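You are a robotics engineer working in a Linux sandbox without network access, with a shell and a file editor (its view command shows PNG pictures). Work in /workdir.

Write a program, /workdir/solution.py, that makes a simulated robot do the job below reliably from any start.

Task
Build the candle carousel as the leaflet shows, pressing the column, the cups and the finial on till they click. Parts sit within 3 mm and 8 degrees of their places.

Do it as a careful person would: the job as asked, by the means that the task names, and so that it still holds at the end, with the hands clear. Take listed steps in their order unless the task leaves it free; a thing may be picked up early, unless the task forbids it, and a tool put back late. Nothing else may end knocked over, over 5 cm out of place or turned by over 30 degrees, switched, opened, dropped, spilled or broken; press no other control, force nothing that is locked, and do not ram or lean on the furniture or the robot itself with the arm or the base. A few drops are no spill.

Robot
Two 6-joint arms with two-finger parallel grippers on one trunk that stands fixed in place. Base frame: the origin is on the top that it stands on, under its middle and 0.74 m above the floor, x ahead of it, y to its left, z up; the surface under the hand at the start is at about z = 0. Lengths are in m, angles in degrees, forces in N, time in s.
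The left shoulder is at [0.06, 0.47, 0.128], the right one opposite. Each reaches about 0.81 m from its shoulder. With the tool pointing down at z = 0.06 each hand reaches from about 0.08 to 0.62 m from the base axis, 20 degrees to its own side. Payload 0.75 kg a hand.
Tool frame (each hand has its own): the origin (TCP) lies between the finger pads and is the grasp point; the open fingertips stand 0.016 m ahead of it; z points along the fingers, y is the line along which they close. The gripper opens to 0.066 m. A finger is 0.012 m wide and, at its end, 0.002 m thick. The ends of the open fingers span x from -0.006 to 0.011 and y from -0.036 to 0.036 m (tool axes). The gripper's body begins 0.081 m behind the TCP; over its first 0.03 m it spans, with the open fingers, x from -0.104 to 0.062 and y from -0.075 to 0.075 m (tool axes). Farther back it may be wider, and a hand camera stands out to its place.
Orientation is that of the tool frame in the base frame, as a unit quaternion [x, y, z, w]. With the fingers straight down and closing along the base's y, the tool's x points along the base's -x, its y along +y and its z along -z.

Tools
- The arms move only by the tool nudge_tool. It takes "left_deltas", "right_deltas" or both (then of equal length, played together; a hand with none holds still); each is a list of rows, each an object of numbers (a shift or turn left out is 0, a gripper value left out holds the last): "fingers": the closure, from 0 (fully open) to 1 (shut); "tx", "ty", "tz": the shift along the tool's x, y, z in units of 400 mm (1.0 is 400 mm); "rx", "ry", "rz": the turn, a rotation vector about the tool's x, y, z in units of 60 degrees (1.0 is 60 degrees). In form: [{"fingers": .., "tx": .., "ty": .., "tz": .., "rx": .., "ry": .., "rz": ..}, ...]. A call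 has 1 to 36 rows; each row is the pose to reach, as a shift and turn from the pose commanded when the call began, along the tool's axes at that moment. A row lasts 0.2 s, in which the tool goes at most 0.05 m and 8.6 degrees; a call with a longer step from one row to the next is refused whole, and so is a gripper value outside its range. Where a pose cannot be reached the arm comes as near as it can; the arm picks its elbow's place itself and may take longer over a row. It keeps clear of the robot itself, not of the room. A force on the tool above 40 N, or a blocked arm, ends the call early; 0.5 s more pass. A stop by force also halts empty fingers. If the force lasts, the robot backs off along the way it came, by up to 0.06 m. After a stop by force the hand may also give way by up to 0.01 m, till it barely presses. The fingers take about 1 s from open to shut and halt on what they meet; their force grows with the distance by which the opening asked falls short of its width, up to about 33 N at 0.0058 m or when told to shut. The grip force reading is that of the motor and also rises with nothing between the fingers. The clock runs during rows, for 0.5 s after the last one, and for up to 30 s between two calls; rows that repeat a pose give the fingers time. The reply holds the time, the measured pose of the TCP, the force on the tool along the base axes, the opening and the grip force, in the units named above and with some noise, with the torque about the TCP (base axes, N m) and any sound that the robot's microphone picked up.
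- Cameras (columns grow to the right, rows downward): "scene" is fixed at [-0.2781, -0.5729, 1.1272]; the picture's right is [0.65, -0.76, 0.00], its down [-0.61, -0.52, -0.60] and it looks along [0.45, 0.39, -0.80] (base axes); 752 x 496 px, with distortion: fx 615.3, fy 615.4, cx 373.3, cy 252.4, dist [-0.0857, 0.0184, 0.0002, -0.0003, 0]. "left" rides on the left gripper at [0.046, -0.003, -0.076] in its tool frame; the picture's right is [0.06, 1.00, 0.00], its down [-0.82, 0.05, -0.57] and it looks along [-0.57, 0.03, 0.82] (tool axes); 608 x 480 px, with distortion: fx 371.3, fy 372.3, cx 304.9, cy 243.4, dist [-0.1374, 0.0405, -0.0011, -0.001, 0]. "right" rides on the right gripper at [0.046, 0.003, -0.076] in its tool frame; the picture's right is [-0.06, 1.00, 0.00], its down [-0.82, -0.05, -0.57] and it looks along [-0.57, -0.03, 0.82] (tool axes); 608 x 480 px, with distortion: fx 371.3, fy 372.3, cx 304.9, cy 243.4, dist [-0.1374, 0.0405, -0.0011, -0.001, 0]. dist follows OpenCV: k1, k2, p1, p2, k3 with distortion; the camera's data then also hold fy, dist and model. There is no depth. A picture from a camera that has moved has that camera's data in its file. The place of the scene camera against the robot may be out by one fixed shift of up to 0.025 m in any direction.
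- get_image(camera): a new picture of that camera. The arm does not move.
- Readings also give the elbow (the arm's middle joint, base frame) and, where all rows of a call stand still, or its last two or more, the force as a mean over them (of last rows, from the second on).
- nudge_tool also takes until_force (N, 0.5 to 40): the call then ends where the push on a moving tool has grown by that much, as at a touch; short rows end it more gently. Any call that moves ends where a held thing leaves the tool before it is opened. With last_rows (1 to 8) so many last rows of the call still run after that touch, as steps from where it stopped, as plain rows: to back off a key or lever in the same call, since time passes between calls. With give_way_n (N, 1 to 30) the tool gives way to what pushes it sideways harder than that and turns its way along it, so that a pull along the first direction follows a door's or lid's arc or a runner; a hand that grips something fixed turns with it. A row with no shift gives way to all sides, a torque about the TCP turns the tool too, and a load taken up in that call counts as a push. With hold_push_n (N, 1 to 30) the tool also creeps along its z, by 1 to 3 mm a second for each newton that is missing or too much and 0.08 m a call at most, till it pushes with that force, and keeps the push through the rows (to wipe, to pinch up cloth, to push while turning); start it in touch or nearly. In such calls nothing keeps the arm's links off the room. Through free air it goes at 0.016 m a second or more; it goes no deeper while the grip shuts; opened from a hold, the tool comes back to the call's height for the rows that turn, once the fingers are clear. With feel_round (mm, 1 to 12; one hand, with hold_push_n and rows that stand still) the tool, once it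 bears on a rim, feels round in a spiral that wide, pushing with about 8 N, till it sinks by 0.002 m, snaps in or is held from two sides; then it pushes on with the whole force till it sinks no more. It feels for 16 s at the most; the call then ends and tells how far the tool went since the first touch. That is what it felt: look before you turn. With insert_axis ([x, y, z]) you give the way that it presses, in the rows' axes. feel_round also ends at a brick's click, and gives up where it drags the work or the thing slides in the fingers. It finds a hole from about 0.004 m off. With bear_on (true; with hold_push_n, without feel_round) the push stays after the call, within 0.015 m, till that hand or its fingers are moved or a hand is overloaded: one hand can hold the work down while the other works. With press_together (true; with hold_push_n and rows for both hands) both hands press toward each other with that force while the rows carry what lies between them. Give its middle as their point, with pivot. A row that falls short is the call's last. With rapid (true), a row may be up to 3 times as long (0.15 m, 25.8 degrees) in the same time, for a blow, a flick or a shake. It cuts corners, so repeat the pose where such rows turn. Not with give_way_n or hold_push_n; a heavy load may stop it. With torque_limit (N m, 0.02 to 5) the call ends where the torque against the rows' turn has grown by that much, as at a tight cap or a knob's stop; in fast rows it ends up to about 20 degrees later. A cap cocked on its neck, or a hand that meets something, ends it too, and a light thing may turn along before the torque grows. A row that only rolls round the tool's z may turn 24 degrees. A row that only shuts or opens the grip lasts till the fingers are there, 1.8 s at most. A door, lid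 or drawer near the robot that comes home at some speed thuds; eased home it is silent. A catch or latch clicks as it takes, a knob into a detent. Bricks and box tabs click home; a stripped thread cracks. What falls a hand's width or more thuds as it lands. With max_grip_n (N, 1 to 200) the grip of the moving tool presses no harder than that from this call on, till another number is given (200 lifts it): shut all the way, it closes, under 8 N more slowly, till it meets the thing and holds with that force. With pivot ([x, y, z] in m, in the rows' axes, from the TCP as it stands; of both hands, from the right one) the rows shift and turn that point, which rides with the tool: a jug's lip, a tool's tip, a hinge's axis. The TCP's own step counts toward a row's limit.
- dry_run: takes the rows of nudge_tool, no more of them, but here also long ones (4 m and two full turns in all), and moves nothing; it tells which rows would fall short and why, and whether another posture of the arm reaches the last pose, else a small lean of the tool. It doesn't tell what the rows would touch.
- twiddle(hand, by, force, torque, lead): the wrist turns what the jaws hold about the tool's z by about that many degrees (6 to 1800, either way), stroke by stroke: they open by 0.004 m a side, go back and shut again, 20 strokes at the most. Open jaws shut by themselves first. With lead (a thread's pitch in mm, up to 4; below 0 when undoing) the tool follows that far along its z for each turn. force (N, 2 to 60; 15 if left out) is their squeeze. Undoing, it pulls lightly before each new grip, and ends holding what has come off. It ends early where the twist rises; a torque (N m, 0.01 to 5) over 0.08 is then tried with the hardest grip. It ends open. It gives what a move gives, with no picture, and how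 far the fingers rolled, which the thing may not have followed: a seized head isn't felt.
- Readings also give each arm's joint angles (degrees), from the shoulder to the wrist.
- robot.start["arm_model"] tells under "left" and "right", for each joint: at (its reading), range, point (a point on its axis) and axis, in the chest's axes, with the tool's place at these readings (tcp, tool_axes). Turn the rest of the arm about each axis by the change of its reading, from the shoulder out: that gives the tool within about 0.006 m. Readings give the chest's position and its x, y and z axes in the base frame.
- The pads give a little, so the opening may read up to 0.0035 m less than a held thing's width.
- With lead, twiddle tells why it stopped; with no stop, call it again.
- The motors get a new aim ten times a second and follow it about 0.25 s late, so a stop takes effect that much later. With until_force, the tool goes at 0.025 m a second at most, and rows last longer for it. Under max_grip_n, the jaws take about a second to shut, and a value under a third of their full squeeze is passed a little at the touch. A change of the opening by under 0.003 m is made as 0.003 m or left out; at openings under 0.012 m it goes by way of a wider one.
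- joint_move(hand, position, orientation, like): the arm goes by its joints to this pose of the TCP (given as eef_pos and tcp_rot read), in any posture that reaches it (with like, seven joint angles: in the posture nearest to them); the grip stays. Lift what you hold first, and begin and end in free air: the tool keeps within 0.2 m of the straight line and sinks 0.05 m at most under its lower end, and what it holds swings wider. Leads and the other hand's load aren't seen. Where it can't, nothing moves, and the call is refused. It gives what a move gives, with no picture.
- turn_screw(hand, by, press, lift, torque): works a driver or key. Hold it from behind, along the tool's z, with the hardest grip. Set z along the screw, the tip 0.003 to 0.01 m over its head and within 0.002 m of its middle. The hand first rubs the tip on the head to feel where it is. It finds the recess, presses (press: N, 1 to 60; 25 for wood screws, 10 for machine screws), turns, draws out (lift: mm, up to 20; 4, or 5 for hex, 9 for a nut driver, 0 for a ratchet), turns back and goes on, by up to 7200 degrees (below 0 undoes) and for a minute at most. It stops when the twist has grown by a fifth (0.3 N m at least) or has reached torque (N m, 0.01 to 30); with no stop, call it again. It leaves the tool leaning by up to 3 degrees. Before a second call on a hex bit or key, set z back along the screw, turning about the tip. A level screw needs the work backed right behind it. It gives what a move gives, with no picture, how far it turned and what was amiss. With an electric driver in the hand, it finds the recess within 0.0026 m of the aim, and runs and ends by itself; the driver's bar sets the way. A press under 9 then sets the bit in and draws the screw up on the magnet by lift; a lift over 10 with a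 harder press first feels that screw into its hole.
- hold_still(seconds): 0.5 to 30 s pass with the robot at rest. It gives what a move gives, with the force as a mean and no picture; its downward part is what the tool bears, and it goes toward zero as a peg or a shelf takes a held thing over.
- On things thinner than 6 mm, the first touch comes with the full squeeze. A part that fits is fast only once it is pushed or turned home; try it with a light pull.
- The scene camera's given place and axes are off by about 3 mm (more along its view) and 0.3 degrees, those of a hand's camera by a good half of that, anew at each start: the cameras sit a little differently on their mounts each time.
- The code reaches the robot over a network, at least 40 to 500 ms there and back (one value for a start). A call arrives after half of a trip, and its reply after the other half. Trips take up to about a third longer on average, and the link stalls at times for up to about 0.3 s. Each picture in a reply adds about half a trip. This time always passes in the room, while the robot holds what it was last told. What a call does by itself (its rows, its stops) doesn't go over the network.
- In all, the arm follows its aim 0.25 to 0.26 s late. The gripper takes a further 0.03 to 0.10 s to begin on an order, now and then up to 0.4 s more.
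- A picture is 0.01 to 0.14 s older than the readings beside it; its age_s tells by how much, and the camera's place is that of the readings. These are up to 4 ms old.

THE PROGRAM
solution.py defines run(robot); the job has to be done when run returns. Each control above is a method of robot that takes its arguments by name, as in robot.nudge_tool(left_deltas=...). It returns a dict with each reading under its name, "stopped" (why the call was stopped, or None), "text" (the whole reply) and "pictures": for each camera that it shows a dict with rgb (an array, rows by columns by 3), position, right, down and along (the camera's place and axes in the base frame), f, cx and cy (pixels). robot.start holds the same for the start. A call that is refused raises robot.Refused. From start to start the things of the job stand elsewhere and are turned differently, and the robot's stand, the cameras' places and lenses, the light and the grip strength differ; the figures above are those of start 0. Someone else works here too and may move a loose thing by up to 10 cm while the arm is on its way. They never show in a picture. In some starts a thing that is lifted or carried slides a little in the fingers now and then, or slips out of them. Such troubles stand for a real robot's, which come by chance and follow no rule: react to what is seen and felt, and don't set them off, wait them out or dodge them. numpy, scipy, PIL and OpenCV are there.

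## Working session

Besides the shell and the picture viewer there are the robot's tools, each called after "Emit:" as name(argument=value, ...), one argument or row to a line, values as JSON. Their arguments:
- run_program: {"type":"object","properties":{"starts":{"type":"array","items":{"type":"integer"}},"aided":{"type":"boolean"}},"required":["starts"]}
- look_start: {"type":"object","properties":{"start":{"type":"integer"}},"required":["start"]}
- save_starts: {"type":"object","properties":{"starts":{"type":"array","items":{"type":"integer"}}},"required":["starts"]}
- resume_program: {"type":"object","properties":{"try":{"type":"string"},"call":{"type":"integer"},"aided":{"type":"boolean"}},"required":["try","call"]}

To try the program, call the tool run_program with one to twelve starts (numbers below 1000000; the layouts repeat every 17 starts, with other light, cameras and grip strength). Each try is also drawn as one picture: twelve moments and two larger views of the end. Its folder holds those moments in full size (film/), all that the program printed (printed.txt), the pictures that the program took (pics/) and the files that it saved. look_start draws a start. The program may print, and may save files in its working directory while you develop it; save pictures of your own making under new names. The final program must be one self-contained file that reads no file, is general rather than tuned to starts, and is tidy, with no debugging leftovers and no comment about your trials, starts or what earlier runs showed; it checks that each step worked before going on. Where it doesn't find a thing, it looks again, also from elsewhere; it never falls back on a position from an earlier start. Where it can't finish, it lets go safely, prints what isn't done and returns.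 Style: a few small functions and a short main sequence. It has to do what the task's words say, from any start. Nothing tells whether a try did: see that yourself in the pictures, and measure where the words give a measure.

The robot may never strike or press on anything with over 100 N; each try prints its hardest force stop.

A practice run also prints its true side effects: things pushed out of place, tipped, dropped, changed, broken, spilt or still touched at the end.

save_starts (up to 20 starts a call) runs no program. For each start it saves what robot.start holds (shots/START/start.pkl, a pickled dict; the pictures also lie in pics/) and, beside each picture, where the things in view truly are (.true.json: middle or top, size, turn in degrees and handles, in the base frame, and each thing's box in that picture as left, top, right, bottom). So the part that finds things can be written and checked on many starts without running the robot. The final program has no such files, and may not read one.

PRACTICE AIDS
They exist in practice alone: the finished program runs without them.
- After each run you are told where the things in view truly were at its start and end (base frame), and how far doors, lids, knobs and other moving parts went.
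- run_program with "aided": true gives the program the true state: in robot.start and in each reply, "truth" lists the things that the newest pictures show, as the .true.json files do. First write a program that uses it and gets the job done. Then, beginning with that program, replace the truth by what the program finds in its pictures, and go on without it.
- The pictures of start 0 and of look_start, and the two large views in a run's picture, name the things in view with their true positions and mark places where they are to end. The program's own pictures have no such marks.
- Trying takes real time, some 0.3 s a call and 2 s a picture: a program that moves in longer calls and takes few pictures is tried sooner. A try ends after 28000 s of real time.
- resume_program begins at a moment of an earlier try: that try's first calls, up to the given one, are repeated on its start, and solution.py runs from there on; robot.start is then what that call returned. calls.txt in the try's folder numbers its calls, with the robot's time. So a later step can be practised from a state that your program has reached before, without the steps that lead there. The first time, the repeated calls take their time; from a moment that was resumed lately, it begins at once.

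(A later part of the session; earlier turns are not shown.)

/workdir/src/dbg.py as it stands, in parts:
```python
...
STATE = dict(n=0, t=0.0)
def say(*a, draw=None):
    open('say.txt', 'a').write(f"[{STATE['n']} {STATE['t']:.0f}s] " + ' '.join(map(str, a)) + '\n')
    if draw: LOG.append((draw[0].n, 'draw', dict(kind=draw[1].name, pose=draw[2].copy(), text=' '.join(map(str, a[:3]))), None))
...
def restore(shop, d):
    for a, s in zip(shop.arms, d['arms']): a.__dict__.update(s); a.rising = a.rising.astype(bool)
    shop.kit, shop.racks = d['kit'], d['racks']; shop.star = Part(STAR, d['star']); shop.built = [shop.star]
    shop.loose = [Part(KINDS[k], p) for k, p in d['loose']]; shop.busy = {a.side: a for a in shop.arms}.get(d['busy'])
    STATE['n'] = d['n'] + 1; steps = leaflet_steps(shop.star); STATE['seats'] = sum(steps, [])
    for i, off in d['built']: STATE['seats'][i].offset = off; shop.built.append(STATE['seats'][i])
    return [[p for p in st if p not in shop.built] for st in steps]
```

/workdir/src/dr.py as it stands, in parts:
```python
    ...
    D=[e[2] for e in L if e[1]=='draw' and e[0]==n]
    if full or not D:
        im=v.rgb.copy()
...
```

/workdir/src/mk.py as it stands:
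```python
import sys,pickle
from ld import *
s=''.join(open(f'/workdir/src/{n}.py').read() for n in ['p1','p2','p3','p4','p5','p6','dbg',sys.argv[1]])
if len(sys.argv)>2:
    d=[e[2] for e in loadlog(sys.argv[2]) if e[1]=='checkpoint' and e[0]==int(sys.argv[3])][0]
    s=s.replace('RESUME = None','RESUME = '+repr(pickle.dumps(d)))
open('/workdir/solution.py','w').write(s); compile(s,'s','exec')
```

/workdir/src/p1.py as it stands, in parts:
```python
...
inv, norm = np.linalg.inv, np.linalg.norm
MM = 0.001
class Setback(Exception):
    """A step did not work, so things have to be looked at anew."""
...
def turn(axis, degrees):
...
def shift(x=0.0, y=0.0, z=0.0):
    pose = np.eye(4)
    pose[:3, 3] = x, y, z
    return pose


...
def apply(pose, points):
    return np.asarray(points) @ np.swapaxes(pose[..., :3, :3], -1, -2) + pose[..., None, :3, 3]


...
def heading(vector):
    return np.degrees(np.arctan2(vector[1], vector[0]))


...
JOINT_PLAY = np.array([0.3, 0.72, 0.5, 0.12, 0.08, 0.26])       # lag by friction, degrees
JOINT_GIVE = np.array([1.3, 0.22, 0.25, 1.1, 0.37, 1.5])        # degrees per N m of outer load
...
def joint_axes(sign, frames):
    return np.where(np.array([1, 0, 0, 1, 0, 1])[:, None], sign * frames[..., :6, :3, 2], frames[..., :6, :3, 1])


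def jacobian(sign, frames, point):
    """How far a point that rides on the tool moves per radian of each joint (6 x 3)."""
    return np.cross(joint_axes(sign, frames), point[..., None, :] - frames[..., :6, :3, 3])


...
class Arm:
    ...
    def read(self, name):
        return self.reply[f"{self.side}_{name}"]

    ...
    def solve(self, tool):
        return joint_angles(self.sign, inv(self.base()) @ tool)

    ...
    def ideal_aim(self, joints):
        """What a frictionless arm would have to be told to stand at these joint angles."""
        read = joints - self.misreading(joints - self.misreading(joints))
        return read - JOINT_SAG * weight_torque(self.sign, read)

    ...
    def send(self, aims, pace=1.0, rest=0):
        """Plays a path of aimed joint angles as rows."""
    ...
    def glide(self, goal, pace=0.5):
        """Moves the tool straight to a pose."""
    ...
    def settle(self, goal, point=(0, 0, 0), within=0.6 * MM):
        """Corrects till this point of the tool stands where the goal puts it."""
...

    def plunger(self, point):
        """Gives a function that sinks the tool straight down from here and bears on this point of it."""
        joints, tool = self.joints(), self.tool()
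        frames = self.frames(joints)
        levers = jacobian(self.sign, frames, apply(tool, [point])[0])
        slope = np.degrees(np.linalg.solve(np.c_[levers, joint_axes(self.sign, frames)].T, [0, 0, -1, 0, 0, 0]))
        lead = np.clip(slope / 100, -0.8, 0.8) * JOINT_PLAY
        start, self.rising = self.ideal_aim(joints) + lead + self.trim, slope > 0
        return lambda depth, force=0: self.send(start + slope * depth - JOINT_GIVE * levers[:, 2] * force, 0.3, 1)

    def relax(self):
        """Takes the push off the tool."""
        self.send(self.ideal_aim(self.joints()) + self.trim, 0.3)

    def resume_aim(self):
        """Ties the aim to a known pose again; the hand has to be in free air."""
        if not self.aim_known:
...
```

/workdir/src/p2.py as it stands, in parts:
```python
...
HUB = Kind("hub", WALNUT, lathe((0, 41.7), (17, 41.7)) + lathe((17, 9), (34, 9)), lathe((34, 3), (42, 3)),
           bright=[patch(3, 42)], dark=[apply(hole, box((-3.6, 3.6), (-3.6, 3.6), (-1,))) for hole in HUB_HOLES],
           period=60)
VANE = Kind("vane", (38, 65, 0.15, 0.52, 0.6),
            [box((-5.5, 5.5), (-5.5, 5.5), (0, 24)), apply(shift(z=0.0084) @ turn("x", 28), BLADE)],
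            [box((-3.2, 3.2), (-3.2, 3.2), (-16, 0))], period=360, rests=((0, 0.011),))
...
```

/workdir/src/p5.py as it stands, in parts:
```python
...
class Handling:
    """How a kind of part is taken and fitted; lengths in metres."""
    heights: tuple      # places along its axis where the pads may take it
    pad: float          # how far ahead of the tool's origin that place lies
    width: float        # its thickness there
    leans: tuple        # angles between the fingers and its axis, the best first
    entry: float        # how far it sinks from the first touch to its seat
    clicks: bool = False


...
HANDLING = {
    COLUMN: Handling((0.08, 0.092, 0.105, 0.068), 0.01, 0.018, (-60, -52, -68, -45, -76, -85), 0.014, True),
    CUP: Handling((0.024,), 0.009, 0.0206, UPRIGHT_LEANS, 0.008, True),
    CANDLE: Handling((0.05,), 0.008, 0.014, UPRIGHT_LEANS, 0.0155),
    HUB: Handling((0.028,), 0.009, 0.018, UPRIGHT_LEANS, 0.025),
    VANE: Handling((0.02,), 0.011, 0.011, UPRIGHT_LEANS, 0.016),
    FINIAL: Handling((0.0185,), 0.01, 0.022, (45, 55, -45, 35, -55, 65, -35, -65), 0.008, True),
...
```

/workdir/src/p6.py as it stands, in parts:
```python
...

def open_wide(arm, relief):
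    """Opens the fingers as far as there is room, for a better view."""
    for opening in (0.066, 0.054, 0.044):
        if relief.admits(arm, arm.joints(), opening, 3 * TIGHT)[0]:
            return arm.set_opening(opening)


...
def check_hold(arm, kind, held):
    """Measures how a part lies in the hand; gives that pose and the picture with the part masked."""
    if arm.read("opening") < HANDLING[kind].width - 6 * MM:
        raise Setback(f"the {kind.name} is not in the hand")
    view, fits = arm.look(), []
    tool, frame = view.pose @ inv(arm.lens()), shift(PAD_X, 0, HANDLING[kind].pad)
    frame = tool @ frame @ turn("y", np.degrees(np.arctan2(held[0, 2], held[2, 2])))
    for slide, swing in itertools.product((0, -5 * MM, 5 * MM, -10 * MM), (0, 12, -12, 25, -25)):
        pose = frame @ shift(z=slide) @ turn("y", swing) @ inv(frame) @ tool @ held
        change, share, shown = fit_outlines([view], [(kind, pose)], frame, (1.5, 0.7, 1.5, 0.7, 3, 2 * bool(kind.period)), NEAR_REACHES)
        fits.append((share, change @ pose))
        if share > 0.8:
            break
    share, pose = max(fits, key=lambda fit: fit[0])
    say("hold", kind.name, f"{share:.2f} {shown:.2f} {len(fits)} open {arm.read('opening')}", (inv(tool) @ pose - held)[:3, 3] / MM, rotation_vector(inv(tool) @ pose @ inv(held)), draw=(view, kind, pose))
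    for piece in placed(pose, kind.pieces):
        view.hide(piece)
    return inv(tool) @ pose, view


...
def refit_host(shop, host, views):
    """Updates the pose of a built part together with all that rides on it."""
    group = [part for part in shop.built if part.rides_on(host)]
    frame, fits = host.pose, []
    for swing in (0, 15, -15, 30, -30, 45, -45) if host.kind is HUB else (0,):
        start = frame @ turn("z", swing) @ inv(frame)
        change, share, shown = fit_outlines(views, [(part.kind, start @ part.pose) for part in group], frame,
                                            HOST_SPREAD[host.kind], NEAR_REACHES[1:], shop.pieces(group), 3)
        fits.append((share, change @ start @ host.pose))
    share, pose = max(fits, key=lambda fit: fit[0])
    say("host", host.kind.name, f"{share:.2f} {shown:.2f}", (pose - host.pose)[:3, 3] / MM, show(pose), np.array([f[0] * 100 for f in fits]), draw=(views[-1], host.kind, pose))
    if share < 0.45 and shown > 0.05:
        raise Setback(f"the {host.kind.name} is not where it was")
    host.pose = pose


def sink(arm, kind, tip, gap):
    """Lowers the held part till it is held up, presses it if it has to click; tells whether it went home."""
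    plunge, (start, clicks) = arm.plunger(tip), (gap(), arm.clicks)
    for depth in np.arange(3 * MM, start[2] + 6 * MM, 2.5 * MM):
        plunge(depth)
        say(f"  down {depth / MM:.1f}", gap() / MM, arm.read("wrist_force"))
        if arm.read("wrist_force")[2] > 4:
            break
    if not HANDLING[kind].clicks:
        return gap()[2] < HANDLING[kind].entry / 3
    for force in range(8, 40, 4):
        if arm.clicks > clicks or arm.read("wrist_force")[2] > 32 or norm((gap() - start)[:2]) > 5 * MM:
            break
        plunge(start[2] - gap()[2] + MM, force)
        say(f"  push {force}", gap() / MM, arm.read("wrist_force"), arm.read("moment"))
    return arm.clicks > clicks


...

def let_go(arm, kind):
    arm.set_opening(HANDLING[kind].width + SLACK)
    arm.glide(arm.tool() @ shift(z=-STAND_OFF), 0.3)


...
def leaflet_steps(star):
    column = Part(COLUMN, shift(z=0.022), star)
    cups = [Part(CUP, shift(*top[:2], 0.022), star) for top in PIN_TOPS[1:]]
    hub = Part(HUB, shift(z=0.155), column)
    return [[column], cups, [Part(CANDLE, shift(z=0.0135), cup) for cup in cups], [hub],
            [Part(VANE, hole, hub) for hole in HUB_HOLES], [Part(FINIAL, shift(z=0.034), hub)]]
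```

```bash
cd /workdir/runs; grep -v "checkpoint\|spy" 014_start0/say.txt | awk '/MOVE hub/{p=1} p{print}' | awk '/down/{l=$0;next} {if(l)print l; l=""; print}' | cut -c1-160 | head -135
```

```text
[544 828s] MOVE hub right from [ 470.7 -174.2   13.1] t0.6@126 y0.1 to [329.3 -39.2 189.2] t0.1@102 y0.2 True lean -15
[549 838s] refit hub 0.89 1.00 [-0.3 -0.6 -0.4] [ 470.4 -174.7   12.7] t0.3@106 y0.5
[552 841s] refit hub 0.97 0.79 [-0.   0.1  0. ] [ 470.4 -174.6   12.7] t0.2@128 y0.5
[555 845s] grasp err [-0.6 -0.1 -0.8] 1 [-0.9, -0.2, -0.4] [29.5 37.6 68.9 14.4 77.8 70.6]
[556 846s] closed 0.0189 32.7 [-1.   0.7 -0.7]
[558 848s] hold hub 0.80 0.65 1 open 0.0189 [ 0.5 -0.1 -0. ] [0.  0.3 0.1]
[562 860s] hold hub 0.84 0.41 1 open 0.0189 [-0.  -0.   0.3] [ 0.   0.1 -0.5]
[562 860s] host star base 0.75 0.26 [-0.7 -0.2  0.3] [328.6 -39.7  12.5] t0.1@123 y-0.0 [75.2]
[562 860s] host column 0.81 0.86 [-0.1  0.   0.2] [328.5 -39.6  34.7] t0.1@-32 y-0.0 [80.6]
[565 863s] hold hub 0.77 0.39 20 open 0.0189 [ 0.   0.1 -0.3] [-0.2 -0.3  0.6]
[567 866s] hover [0. 0.] [-0.2 -0.5 26.7] 2 [  63.    23.5   53.6  -11.2   92.7 -134. ]
[569 868s]   down 5.5 [-0.2 -0.9 24.8] [1.6, 5.6, 5.2]
[573 872s] hover [0. 0.] [ 0.4 -0.  29.8] 2 [  63.    23.7   52.7  -11.3   93.5 -133.6]
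[576 875s]   down 8.0 [ 0.7  0.7 23.7] [3.3, 6.6, 4.6]
[579 878s] hover [0. 0.] [-0.6  0.3 28.1] 1 [  62.7   23.2   53.8  -10.8   92.3 -133.9]
[592 892s]   down 33.0 [-0.8  2.5 -3.4] [5.5, 8.6, 4.7]
[597 898s] placed hub 0.77 1.00 [ 0.2 -0.1 -3.2] [0.2 0.7 0.5]
[597 898s] MOVE vane left from [403.2 261.3  39. ] t3.1@-31 y0.2 to [301.8 -24.2 207.2] t0.1@-32 y150.0 True lean -30
[603 912s] refit vane 0.92 0.98 [ 0.2 -0.3 -0.8] [403.5 261.   38.1] t4.0@-1 y0.3
[606 915s] refit vane 0.87 1.00 [-0.6  0.2  1.6] [402.9 261.2  39.7] t2.9@-26 y0.1
[610 920s] grasp err [-0.5  0.5  0.1] 2 [3.3, -1.3, 0.6] [ 24.6  35.6  73.7  12.8 100.9  24.2]
[611 922s] closed 0.0098 32.9 [0.3 0.  0.9]
[613 924s] hold vane 0.91 0.14 1 open 0.0098 [-0.6  0.2 -0.6] [ 0.3 -0.8 -0.7]
[617 934s] hold vane 1.00 0.13 1 open 0.0098 [-0.1  0.  -0.1] [ 0.  -0.  -0.1]
[617 934s] host hub 0.90 0.90 [ 0.2  0.5 -3.4] [328.8 -39.2 186.3] t0.7@-111 y0.3 [89.5 89.5 89.5 51.9 51.2 87.4 87.4]
[620 937s] hold vane 0.97 0.13 1 open 0.0098 [-0.   0.1 -0. ] [-0.   0.  -0.1]
[622 940s] hover [0. 0.] [ 0.2 -0.3 18.2] 2 [  71.8   21.3   61.3  -21.2   74.4 -137.6]
[630 948s]   down 20.5 [-0.8 -0.9  0.1] [1.8, -5.0, 4.4]
[635 954s] placed vane 0.91 0.98 [-0.3 -1.1 -0.8] [ 2.   3.7 -2.7]
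[635 954s] MOVE vane left from [402.9 323.4  39.3] t3.6@-33 y0.2 to [328.6  -8.4 204.1] t0.7@-111 y90.3 True lean -30
[640 965s] refit vane 0.89 0.99 [-0.1  0.9  0. ] [402.8 324.2  39.4] t3.2@-32 y0.0
[643 969s] refit vane 0.89 0.99 [ 0.1 -0.1  0.5] [402.9 324.2  39.8] t3.0@-35 y-0.0
[648 974s] grasp err [ 1.1  0.4 -1. ] 3 [0.6, 0.2, -0.8] [18.2 30.7 81.8  8.5 98.5 17.5]
[649 976s] closed 0.0098 32.2 [ 1.3 -0.  -1.1]
[651 978s] hold vane 0.97 0.14 1 open 0.0098 [0.3 0.1 0. ] [ 0.2 -0.1 -0.6]
[654 983s] hold vane 0.97 0.14 1 open 0.0098 [-0.1  0.1 -0.1] [-0.  -0.  -0.1]
[654 983s] host hub 0.78 0.51 [ 0.3 -1.1 -0.5] [329.1 -40.3 185.7] t2.6@149 y-2.5 [78.2 39.3 50.  34.9 52.5 60.2 53. ]
[657 986s] hold vane 1.00 0.14 1 open 0.0098 [ 0.  0. -0.] [-0.1  0.1  0.1]
[661 991s] hover [0. 0.] [-0.3 -0.3 18.1] 4 [ 54.   18.4  66.1  18.6  69.2 137.8]
[669 1000s]   down 20.5 [-0.7  0.2  0.8] [2.6, -3.6, 4.4]
[674 1006s] placed vane 0.93 0.96 [0.6 0.5 0.2] [2.5 3.1 0.1]
[674 1006s] MOVE vane right from [ 406.3 -277.4   38.8] t2.6@-24 y0.1 to [355.9 -25.6 204. ] t2.6@149 y27.5 True lean -30
[680 1017s] refit vane 0.95 0.81 [-0.3  0.2 -0.9] [ 406.  -277.2   37.9] t2.0@-35 y-0.1
[683 1021s] refit vane 0.89 0.71 [-0.1 -0.4  1.3] [ 405.9 -277.6   39.3] t2.5@-18 y0.1
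[687 1026s] grasp err [ 0.2 -0.6  0.2] 2 [-0.2, 0.0, 0.5] [ 12.4  11.6 113.4  39.   57.   80.3]
[688 1027s] closed 0.0109 32.6 [0.3 0.6 0.2]
[690 1029s] hold vane 0.91 0.54 1 open 0.0109 [1.  0.7 0.5] [ 0.2 -0.3  0.2]
[692 1032s] hold vane 0.81 0.54 1 open 0.0109 [-0.   0.3  0.5] [0.2 0.4 0.1]
[692 1032s] host hub 0.70 0.45 [-0.6  0.1 -0.1] [328.5 -40.3 185.6] t2.9@118 y-2.1 [70.1 37.8 52.3 38.1 42.  34.3 31.9]
[695 1036s] hold vane 0.88 0.54 1 open 0.0109 [-0.  -0.3 -0.7] [ 0.5 -0.8  0. ]
[700 1041s] hover [0. 0.] [-0.   0.1 19.7] 5 [ 46.1  29.   48.4  26.8  92.  111.5]
[704 1046s]   down 10.5 [ 1.1  0.5 14.5] [4.4, 5.4, 5.8]
[711 1053s] hover [0. 0.] [-0.7 -0.3 19.8] 5 [ 45.9  29.1  48.2  27.2  92.3 111.6]
[715 1057s]   down 10.5 [ 0.8  0.6 14.7] [5.7, 6.1, 4.5]
[718 1060s] hover [0. 0.] [-0.1 -0.4 20.3] 1 [ 45.9  29.2  48.   27.3  92.4 111.5]
[723 1065s]   down 13.0 [ 1.4  1.  14.2] [5.4, 5.2, 6.0]
[727 1069s] hover [0. 0.] [ 0.1  0.  18.8] 2 [ 45.9  29.   48.6  27.3  91.9 111.3]
[729 1072s]   down 5.5 [ 0.8  0.7 14.8] [4.5, 5.4, 4.7]
[732 1073s] hold vane 0.90 0.54 1 open 0.0109 [ 0.1 -0.3 -0.2] [ 0.6 -0.1 -0.1]
[734 1076s] hover [-0.5  0. ] [-0.4 -0.4 18.1] 2 [ 46.   29.3  48.2  27.   92.3 111.4]
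[736 1078s]   down 5.5 [ 0.6  0.5 14.6] [4.7, 5.7, 4.3]
[739 1081s] hover [-0.5 -0.5] [-0.4 -0.  20.4] 1 [ 46.2  28.   50.   26.5  90.5 111.6]
[742 1084s]   down 8.0 [ 1.3  0.9 13.9] [5.4, 4.9, 4.8]
[745 1087s] hover [-0.5 -0.5] [ 0.1 -0.4 18.4] 1 [ 46.   28.5  49.5  26.9  91.  111.2]
[751 1094s]   down 15.5 [ 1.1 -0.5  3.8] [6.2, 5.5, 4.6]
[756 1100s] placed vane 0.95 0.82 [ 0.  -1.   2.4] [ 1.4  4.7 -1.4]
[756 1100s] MOVE vane right from [ 406.6 -339.2   39.2] t2.9@-26 y-0.1 to [354.3 -56.  204.4] t2.9@118 y-32.1 True lean 15
[760 1109s] refit vane 0.93 0.94 [-0.2 -1.1 -0.1] [ 406.4 -340.3   39.2] t3.5@-25 y1.1
[763 1112s] refit vane 0.87 0.68 [-0.1 -0.8  1.5] [ 406.3 -341.1   40.7] t4.4@-26 y1.6
[765 1114s] grasp err [ 0.3 -0.6 -0.7] 1 [0.9, -0.4, 0.6] [ 10.8   9.2 110.9  19.8  61.1 -90. ]
[766 1116s] closed 0.0109 32.7 [ 0.3 -0.5 -0.6]
[768 1118s] hold vane 0.87 0.63 1 open 0.0109 [ 1.3 -0.   1.5] [-0.   0.6  0.2]
[770 1121s] hold vane 0.79 0.61 20 open 0.0109 [-0.1  0.2 -0. ] [0.  0.  0.1]
[770 1121s] host hub 0.63 0.30 [ 0.2 -0.6  0.2] [328.7 -40.9 185.8] t3.5@84 y-3.2 [63.1 34.3 39.  26.2 36.2 29.7 35.5]
[773 1125s] hold vane 0.83 0.62 1 open 0.0109 [-0.3  0.2  0.4] [ 0.5 -0.5  0.4]
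[777 1129s] hover [0. 0.] [-0.5  0.4 17.8] 4 [55.1 23.6 52.3 -1.  91.3 -2.8]
[781 1134s]   down 10.5 [-0.2  2.  13.1] [3.3, 4.7, 4.6]
[786 1139s] hover [0. 0.] [-0.1 -0.7 19.6] 3 [55.  25.  49.6 -0.8 93.9 -2.9]
[790 1143s]   down 10.5 [ 0.3  1.2 12.6] [3.6, 5.5, 4.1]
[794 1147s] hover [0. 0.] [ 0.2  0.6 20.3] 2 [54.9 24.8 49.9 -0.8 93.3 -3. ]
[799 1152s]   down 13.0 [ 0.3  1.5 12.4] [3.8, 4.8, 5.3]
[807 1161s] hover [0. 0.] [-0.7  0.1 21. ] 6 [55.  26.1 47.4 -0.7 95.5 -2.9]
[811 1165s]   down 10.5 [-0.5  2.  13.9] [3.1, 4.8, 4.6]
[814 1167s] hold vane 0.82 0.63 1 open 0.0109 [-0.1  0.2  0.7] [-0.1  1.   0.3]
[816 1170s] hover [0. 0.] [-0.5 -0.4 19. ] 2 [55.  23.6 51.9 -0.8 91.8 -3.2]
[820 1174s]   down 10.5 [-0.3  0.6 12.6] [3.3, 4.4, 4.2]
[824 1178s] hover [ 0.  -0.5] [-0.5 -0.7 20.4] 2 [54.9 23.6 51.8 -0.6 91.9 -3.2]
[828 1182s]   down 10.5 [ 0.   1.1 12.3] [4.2, 4.9, 5.1]
[831 1185s] hover [ 0.  -0.5] [ 0.1 -1.1 20.3] 1 [54.8 23.7 51.6 -0.7 92.1 -3.4]
[836 1190s]   down 13.0 [ 0.4 -0.4 11.7] [3.7, 4.8, 6.4]
[843 1198s] hover [-1.  -0.5] [-1.4  0.  19.7] 5 [55.2 23.4 52.2 -1.  91.4 -3.1]
[847 1202s]   down 10.5 [-1.4  0.7 13.4] [3.4, 4.7, 4.4]
[850 1204s] hold vane 0.82 0.63 1 open 0.0109 [-0.2  0.1  0.2] [ 0.  -0.6  0.2]
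[853 1208s] hover [-0.5 -1. ] [-0.5 -0.3 20.3] 3 [54.8 23.7 51.5 -0.4 92.2 -3.2]
[856 1211s]   down 8.0 [-0.6  1.4 12.9] [2.7, 5.2, 4.1]
[860 1215s] hover [-0.5 -1. ] [-0.3 -0.3 19. ] 2 [54.9 24.  51.2 -0.8 92.5 -3.3]
[863 1218s]   down 8.0 [-0.2  1.4 12.7] [3.3, 4.0, 4.7]
[869 1224s] hover [-0.5 -1. ] [-0.7 -1.6 20.6] 4 [55.  24.3 50.4 -0.8 93.4 -3.4]
[874 1230s]   down 13.0 [-0.4 -1.1 12.2] [3.7, 4.3, 5.0]
[879 1235s] hover [1.5 0. ] [ 1.5  0.5 17.5] 3 [54.8 24.5 50.7 -0.9 92.8 -3.5]
[888 1244s]   down 23.0 [ 0.8  1.5 -2. ] [3.9, 5.2, 4.7]
[893 1252s] placed vane 0.93 0.93 [ 0.  -0.8  2.1] [2.1 6.2 0.8]
[893 1252s] MOVE vane right from [ 407.  -401.3   39.2] t2.8@-22 y0.0 to [327.1 -70.7 205.2] t3.5@84 y-93.1 True lean -15
[896 1256s] refit vane 0.96 0.99 [-2.4 -0.7  0.6] [ 404.6 -402.    39.8] t3.4@-34 y0.5
[899 1260s] refit vane 0.91 0.99 [ 0.1 -0.   0.2] [ 404.7 -402.1   39.9] t3.4@-35 y0.4
[902 1263s] grasp err [0.2 0.4 0.5] 1 [-1.0, -0.3, 0.6] [ 8.5 18.1 98.5  4.2 80.8  6.5]
[903 1265s] closed 0.0099 32.9 [-0.2 -0.4  0.7]
[905 1267s] hold vane 1.00 0.18 1 open 0.0099 [ 0.8  0.3 -0.6] [-0.2  0.4  0.2]
[908 1272s] hold vane 0.93 0.18 1 open 0.0098 [-0.1 -0.1 -0.1] [ 0.  -0.1 -0.2]
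[908 1272s] host hub 0.78 0.34 [-1.3  0.5  1.9] [327.4 -40.4 187.8] t2.7@56 y-3.3 [78.1 32.8 36.5 28.8 37.  33.5 38.3]
[911 1276s] hold vane 1.00 0.18 1 open 0.0098 [ 0.2  0.1 -0.2] [-0.1  0.3  0.1]
[912 1277s] hover [0. 0.] [ 0.2  0.2 19.6] 1 [ 52.8  17.5  62.    7.7  90.5 146.9]
[915 1280s]   down 8.0 [ 0.1  0.4 13.1] [1.8, 3.0, 5.4]
[917 1282s] hover [ 0.  -0.5] [ 0.1 -0.3 19.5] 0 [ 52.8  18.2  61.    7.8  91.6 147.1]
[920 1286s]   down 8.0 [-0.2 -0.8 13.2] [3.0, 3.9, 5.0]
[922 1288s] hover [-1.   0.5] [-1.3  0.3 20. ] 0 [ 52.7  18.3  60.8   8.   91.4 147. ]
[926 1292s]   down 10.5 [-2.   0.5  9.9] [3.0, 5.3, 4.7]
[929 1295s] hover [ 1.  -0.5] [ 1.2  0.1 20. ] 1 [ 52.7  17.6  61.8   7.8  90.9 146.8]
[931 1297s]   down 5.5 [ 1.5  0.3 13.1] [2.3, 3.6, 4.1]
[934 1299s] hold vane 0.98 0.19 1 open 0.0098 [0.2 0.  0.4] [-0.   0.5 -0.1]
[934 1299s] hover [-0.5  1. ] [-0.7  0.5 19.4] 0 [ 52.7  18.4  60.7   8.   91.8 146.7]
[940 1306s]   down 15.5 [-1.9  0.7  8. ] [3.6, 4.5, 6.4]
[943 1309s] hover [ 1. -1.] [ 0.8 -1.2 19.7] 1 [ 52.9  18.1  60.9   7.6  92.  146.9]
[946 1312s]   down 8.0 [-1.4 -0.5 10.5] [4.3, 5.3, 4.3]
[950 1316s] hover [ 1. -1.] [ 1.4 -1.  18.9] 2 [ 52.8  18.4  60.7   7.7  92.4 147.1]
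[953 1319s]   down 8.0 [-1.2 -0.5 10.7] [3.3, 5.0, 5.0]
[957 1324s] hover [ 1. -1.] [ 0.7 -1.  18.8] 2 [ 52.9  17.9  61.5   7.7  91.4 147.2]
[958 1325s]   down 3.0 [ 0.9 -1.7 12.4] [2.3, 3.5, 4.3]
[961 1327s] hold vane 0.95 0.19 1 open 0.0098 [-0.1 -0.   0.6] [ 0.   0.1 -0.2]
[963 1329s] hover [0.  1.5] [-0.1  1.4 18. ] 2 [ 52.7  19.6  58.8   7.7  93.6 146.9]
[964 1330s]   down 3.0 [-0.2  1.5 12.5] [2.3, 4.6, 4.9]
[968 1335s] hover [ 0.5 -0.5] [ 0.6  0.1 18.5] 2 [ 52.8  18.8  59.9   7.6  92.8 147.1]
[971 1338s]   down 8.0 [-1.1 -0.5 10.2] [2.6, 4.0, 5.8]
[976 1343s] hover [ 1.  -0.5] [ 0.9 -0.8 17.3] 3 [ 52.5  18.1  61.4   8.2  91.6 146.9]
[978 1346s]   down 5.5 [-0.4 -1.1 10.9] [3.1, 3.9, 5.1]
```

```bash
cd /workdir/src; grep -v "down" ../runs/014_start0/say.txt | tail -12 | cut -c1-150; sed -i 's/^    if full or not D:/    if full or not D:/' dr.py; python dr.py 014_start0 562f 597 617f 692f 770f 773f 908f 911f 961f 893f 450 
```

```text
  File "solution.py", line 1308, in run
    for seats in steps: fill(shop, seats)
                        ~~~~^^^^^^^^^^^^^
  File "solution.py", line 1230, in fill
    pose = fit(shop, arm, seat, take(shop, arm, part, grip))
  File "solution.py", line 1211, in fit
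    insert(arm, kind, seat.pose @ spin, held)
    ~~~~~~^^^^^^^^^^^^^^^^^^^^^^^^^^^^^^^^^^^
  File "solution.py", line 1190, in insert
    raise Setback(f"the {kind.name} does not go into its seat")
<run_path>.Setback: the vane does not go into its seat
```

View /tmp/a.png

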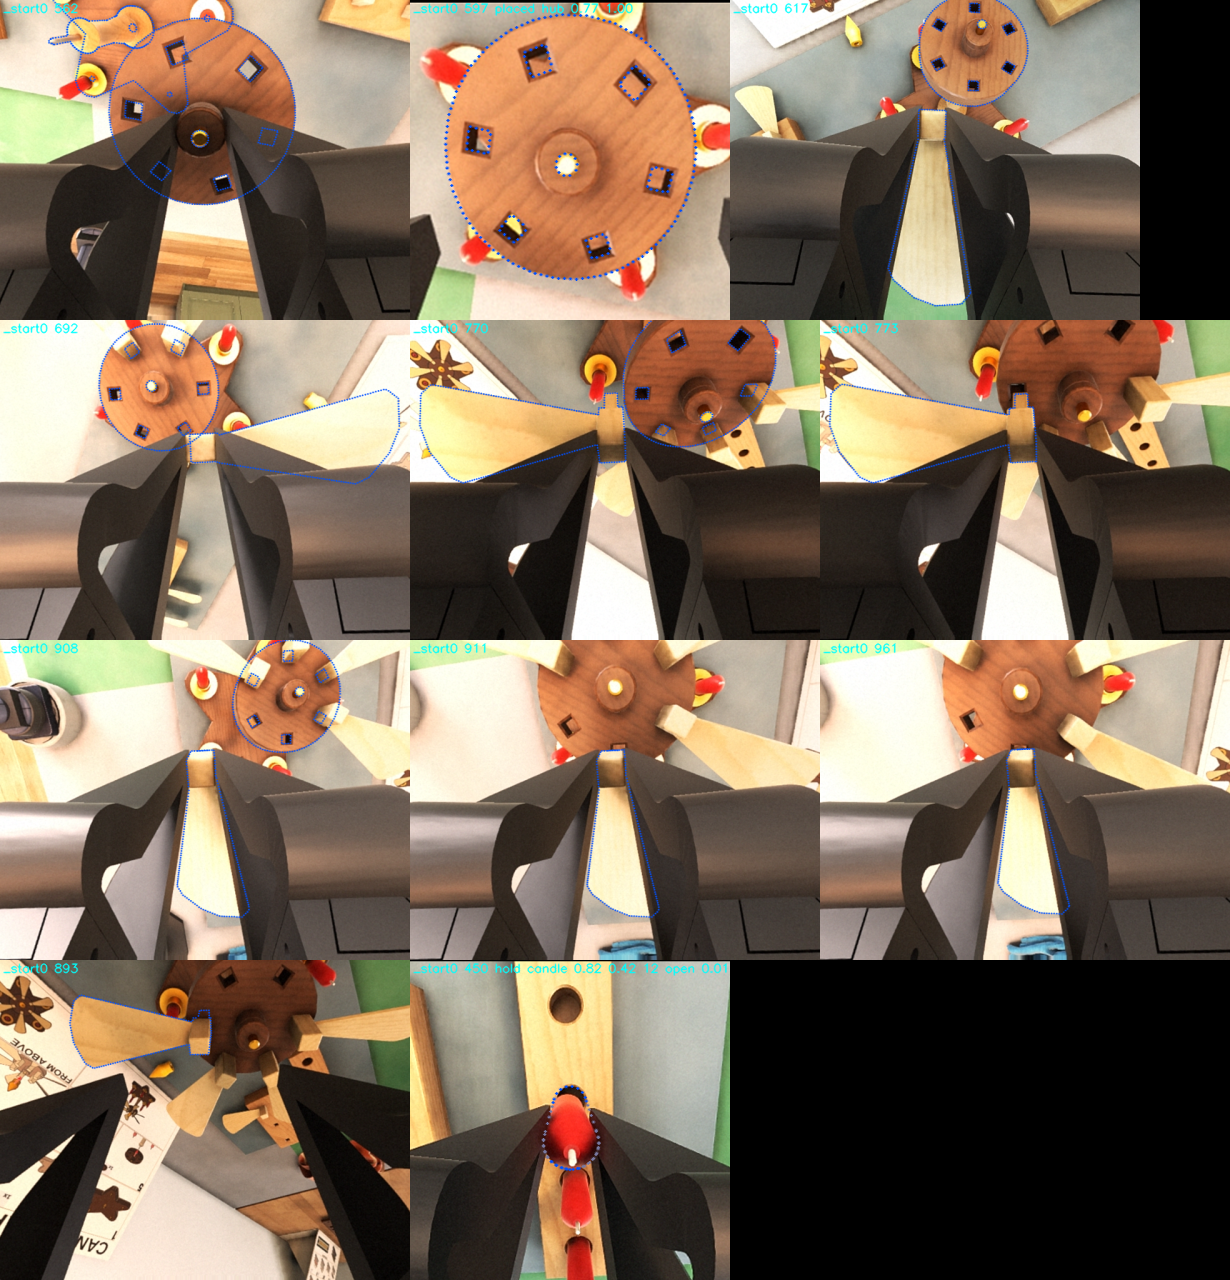

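```bash
cd /workdir/src; sed -n '1,2p;236,238p' ../runs/014_start0/calls.txt | cut -c1-100; wc -l ../runs/014_start0/calls.txt; grep "^597 " ../runs/014_start0/calls.txt; python - <<'EOF'
s=open('p1.py').read()
a=s.index('    def plunger('); b=s.index('    def relax(')
s=s[:a]+'''    def plunger(self, point):
        """Gives a function that sinks the tool from here, steers this point of it aside and bears down on it."""
        joints, tool = self.joints(), self.tool()
        frames = self.frames(joints)
        levers, axes = jacobian(self.sign, frames, apply(tool, [point])[0]), joint_axes(self.sign, frames)
        slope = np.degrees(np.linalg.solve(np.c_[levers, axes].T, [0, 0, -1, 0, 0, 0]))
        willing = np.r_[np.clip(abs(slope[:3]) / 100, 0.1, 1), 1, 1, 1]
        steer = np.degrees(np.linalg.pinv(np.c_[levers, 0.02 * axes].T * willing, 0.06)[:, :2].T * willing)
        start = self.ideal_aim(joints) + np.clip(slope / 100, -0.8, 0.8) * JOINT_PLAY + self.trim
        self.rising = slope > 0

        def plunge(depth, aside=(0, 0), force=0):
            self.send(start + slope * depth + aside @ steer - JOINT_GIVE * levers[:, 2] * force, 0.3, rest=1)
        return plunge

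'''+s[b:]
open('p1.py','w').write(s)

s=open('p6.py').read()
a=s.index('def sink('); b=s.index('def let_go(')
s=s[:a]+'''def sink(arm, how, tip, goal):
    """Lowers a point of the tool to the goal, steering while it is free and pressing where it is held up.

    Tells whether it went home, and where it first touched."""
    def gap():
        return apply(arm.tool(), [tip])[0] - goal

    plunge, height, clicks = arm.plunger(tip), gap()[2], arm.clicks
    depth, aside, force, touch = 2.5 * MM, -gap()[:2], 0, None
    plunge(depth, aside)
    unloaded = min(arm.read("wrist_force")[2], 3)
    for _ in range(40):
        before, load = gap(), arm.read("wrist_force")[2] - unloaded
        say(f"  down {depth / MM:.1f} {force}", before / MM, arm.read("wrist_force"))
        if touch is None and (load > 2.5 or before[2] < how.entry - 2 * MM):
            touch = before
        if arm.clicks > clicks or load > how.press or (load < 5 and before[2] < -9 * MM):
            break
        if touch is None:
            aside = aside - 0.7 * before[:2]
        depth = depth + 2.5 * MM if load < 2.5 else height - before[2] + 3 * MM
        plunge(depth, aside, force)
        force += how.press / 7 * (load > 2.5 and before[2] - gap()[2] < MM)
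    home = arm.clicks > clicks if how.clicks else -9 * MM < gap()[2] < 2.5 * MM
    return home, (gap() if touch is None else touch)[:2]


def entry_pose(seat):
    """The pose in which a part is pushed into its seat; the hub tips toward a vane that bears on it."""
    if seat.kind is not VANE:
        return seat.pose
    return shift(*seat.pose[:3, 3]) @ turn("z", heading(seat.pose[:, 0])) @ turn("y", HUB_TIPPING)


def insert(shop, arm, seat, spin, held):
    """Tries spot after spot round the seat, the likeliest first, till the held part goes in."""
    kind, how = seat.kind, HANDLING[seat.kind]
    foot = np.array([0, 0, kind.corners[:, 2].min()])
    spots = np.mgrid[-4:4.1:0.5, -4:4.1:0.5].reshape(2, -1).T * MM
    odds = np.exp(-norm(spots, axis=1) / (0.9 * MM))
    for _ in range(3 if how.clicks else 8):
        arm.glide(shift(z=how.entry + 11 * MM) @ entry_pose(seat) @ spin @ inv(held), 0.25)
        held, view = check_hold(arm, kind, held)
        if seat.host.kind is HUB:
            refit_host(shop, seat.host, [view])
        spot, pose, tip = spots[odds.argmax()], entry_pose(seat) @ spin, apply(held, [foot])[0]
        mouth = apply(seat.pose, [foot + [0, 0, how.entry]])[0] + [*spot, 0]
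        n = STATE['n']
        arm.settle(shift(*mouth + [0, 0, 8 * MM] - apply(pose, [foot])[0]) @ pose @ inv(held), tip, MM)
        say("hover", spot / MM, (apply(arm.tool(), [tip])[0] - mouth) / MM, STATE['n'] - n, arm.joints())
        home, touch = sink(arm, how, tip, mouth - [0, 0, how.entry])
        say("touch", home, touch / MM)
        arm.relax()
        if home:
            return
        odds *= 1 - 0.9 * np.exp(-(norm(spots - spot - touch, axis=1) / (1.3 * MM)) ** 2)
    raise Setback(f"the {kind.name} does not go into its seat")


'''+s[b:]
s=s.replace("insert(arm, kind, seat.pose @ spin, held)","insert(shop, arm, seat, spin, held)")
s=s.replace("shift(z=0.155)","shift(z=0.152)")
s=s.replace("\n\ndef open_wide","HUB_TIPPING = 2.5\n\n\ndef open_wide",1).replace("10)}\nHUB","10)}\nHUB")
s=s.replace("        fits.append((share, change @ pose))\n        if share > 0.8:","        fits.append((share - 0.12 * bool(fits), change @ pose))\n        if fits[-1][0] > 0.75:")
s=s.replace("""    for swing in (0, 15, -15, 30, -30, 45, -45) if host.kind is HUB else (0,):""","""    for swing in (0, 12, -12, 24, -24, 36, -36, 48, -48) if host.kind is HUB else (0,):""")
s=s.replace("""        fits.append((share, change @ start @ host.pose))
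""","""        fits.append((share - abs(swing) / 400, change @ start @ host.pose))
        if share > 0.7:
            break
""")
open('p6.py','w').write(s)
s=open('p5.py').read()
s=s.replace("    clicks: bool = False","    press: float        # the hardest push that it gets, in newtons\n    clicks: bool = False")
s=s.replace("0.014, True)","0.014, 31, True)").replace("0.008, True)","0.008, 31, True)").replace("0.0155)","0.0155, 6)").replace("UPRIGHT_LEANS, 0.025)","UPRIGHT_LEANS, 0.028, 8)").replace("UPRIGHT_LEANS, 0.016)","UPRIGHT_LEANS, 0.016, 8)")
open('p5.py','w').write(s)
s=open('dbg.py').read()
s=s.replace("    return [[p for p in st","    if STATE['seats'][11].offset[2, 3] == 0.155: STATE['seats'][11].offset[2, 3] = 0.152\n    return [[p for p in st")
open('dbg.py','w').write(s)
EOF
grep -n "HUB_TIPPING" p6.py; grep -n "Handling(" p5.py; python mk.py x3 014_start0 597
```

```text
1 0.9 s joint_move
2 4.1 s nudge_tool
236 419.3 s get_image
237 421.4 s nudge_tool
238 425.3 s nudge_tool
1018 ../runs/014_start0/calls.txt
597 898.7 s get_image
7:HUB_TIPPING = 2.5
169:    return shift(*seat.pose[:3, 3]) @ turn("z", heading(seat.pose[:, 0])) @ turn("y", HUB_TIPPING)
123:    COLUMN: Handling((0.08, 0.092, 0.105, 0.068), 0.01, 0.018, (-60, -52, -68, -45, -76, -85), 0.014, 31, True),
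124:    CUP: Handling((0.024,), 0.009, 0.0206, UPRIGHT_LEANS, 0.008, 31, True),
125:    CANDLE: Handling((0.05,), 0.008, 0.014, UPRIGHT_LEANS, 0.0155, 6),
126:    HUB: Handling((0.028,), 0.009, 0.018, UPRIGHT_LEANS, 0.028, 8),
127:    VANE: Handling((0.02,), 0.011, 0.011, UPRIGHT_LEANS, 0.016, 8),
128:    FINIAL: Handling((0.0185,), 0.01, 0.022, (45, 55, -45, 35, -55, 65, -35, -65), 0.008, 31, True),
```

Emit:
resume_program(
  try="014_start0",
  call=597,
  aided=true,
)

```text
start 0: the program ran to its end; ended at 1290 s after 339 calls; force stops 0; side effects: carousel vane is still touched; picture: runs/015_start0/film.png
truly, at the start (base frame, m): star base middle [0.337, -0.042, 0.03], turned -90.0 degrees; carousel candle middle [0.303, 0.321, 0.059], turned -90.0 degrees; carousel candle middle [0.303, 0.277, 0.059], turned -90.0 degrees; carousel candle middle [0.303, 0.233, 0.059], turned -90.0 degrees; carousel candle middle [0.303, 0.189, 0.059], turned -90.0 degrees; carousel candle middle [0.303, 0.145, 0.059], turned -90.0 degrees; fan hub middle [0.468, -0.177, 0.033], turned -90.0 degrees; fan vane middle [0.443, 0.32, 0.041], turned 0.0 degrees; fan vane middle [0.443, 0.258, 0.041], turned 0.0 degrees; fan vane middle [0.443, 0.196, 0.041], turned 0.0 degrees; fan vane middle [0.443, -0.28, 0.041], turned 0.0 degrees; fan vane middle [0.443, -0.342, 0.041], turned 0.0 degrees; fan vane middle [0.443, -0.404, 0.041], turned 0.0 degrees; centre column middle [0.394, 0.115, 0.027], turned -168.0 degrees; candle cup middle [0.166, -0.192, 0.015], turned 157.0 degrees; candle cup middle [0.371, -0.212, 0.027], turned 55.0 degrees
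truly, at the end (base frame, m): star base middle [0.336, -0.041, 0.03], turned -90.0 degrees; carousel candle middle [0.354, 0.039, 0.086], turned -24.0 degrees; carousel candle middle [0.259, 0.009, 0.086], turned 18.0 degrees; carousel candle middle [0.259, -0.09, 0.086], turned -30.0 degrees; carousel candle middle [0.411, -0.042, 0.086], turned 156.0 degrees; carousel candle middle [0.352, -0.121, 0.086], turned -50.0 degrees; fan hub middle [0.327, -0.041, 0.207], turned 154.0 degrees; fan vane middle [0.264, -0.01, 0.207], turned 154.0 degrees; fan vane middle [0.323, 0.03, 0.203], turned 94.0 degrees; fan vane middle [0.444, 0.197, 0.041], turned 0.0 degrees; fan vane middle [0.441, -0.28, 0.041], turned -1.0 degrees; fan vane middle [0.38, -0.007, 0.221], turned 36.0 degrees; fan vane middle [0.439, -0.404, 0.041], turned -1.0 degrees; centre column middle [0.327, -0.041, 0.124], turned 40.0 degrees; candle cup middle [0.354, 0.038, 0.049], turned -126.0 degrees; candle cup middle [0.353, -0.121, 0.049], turned 37.0 degrees
```

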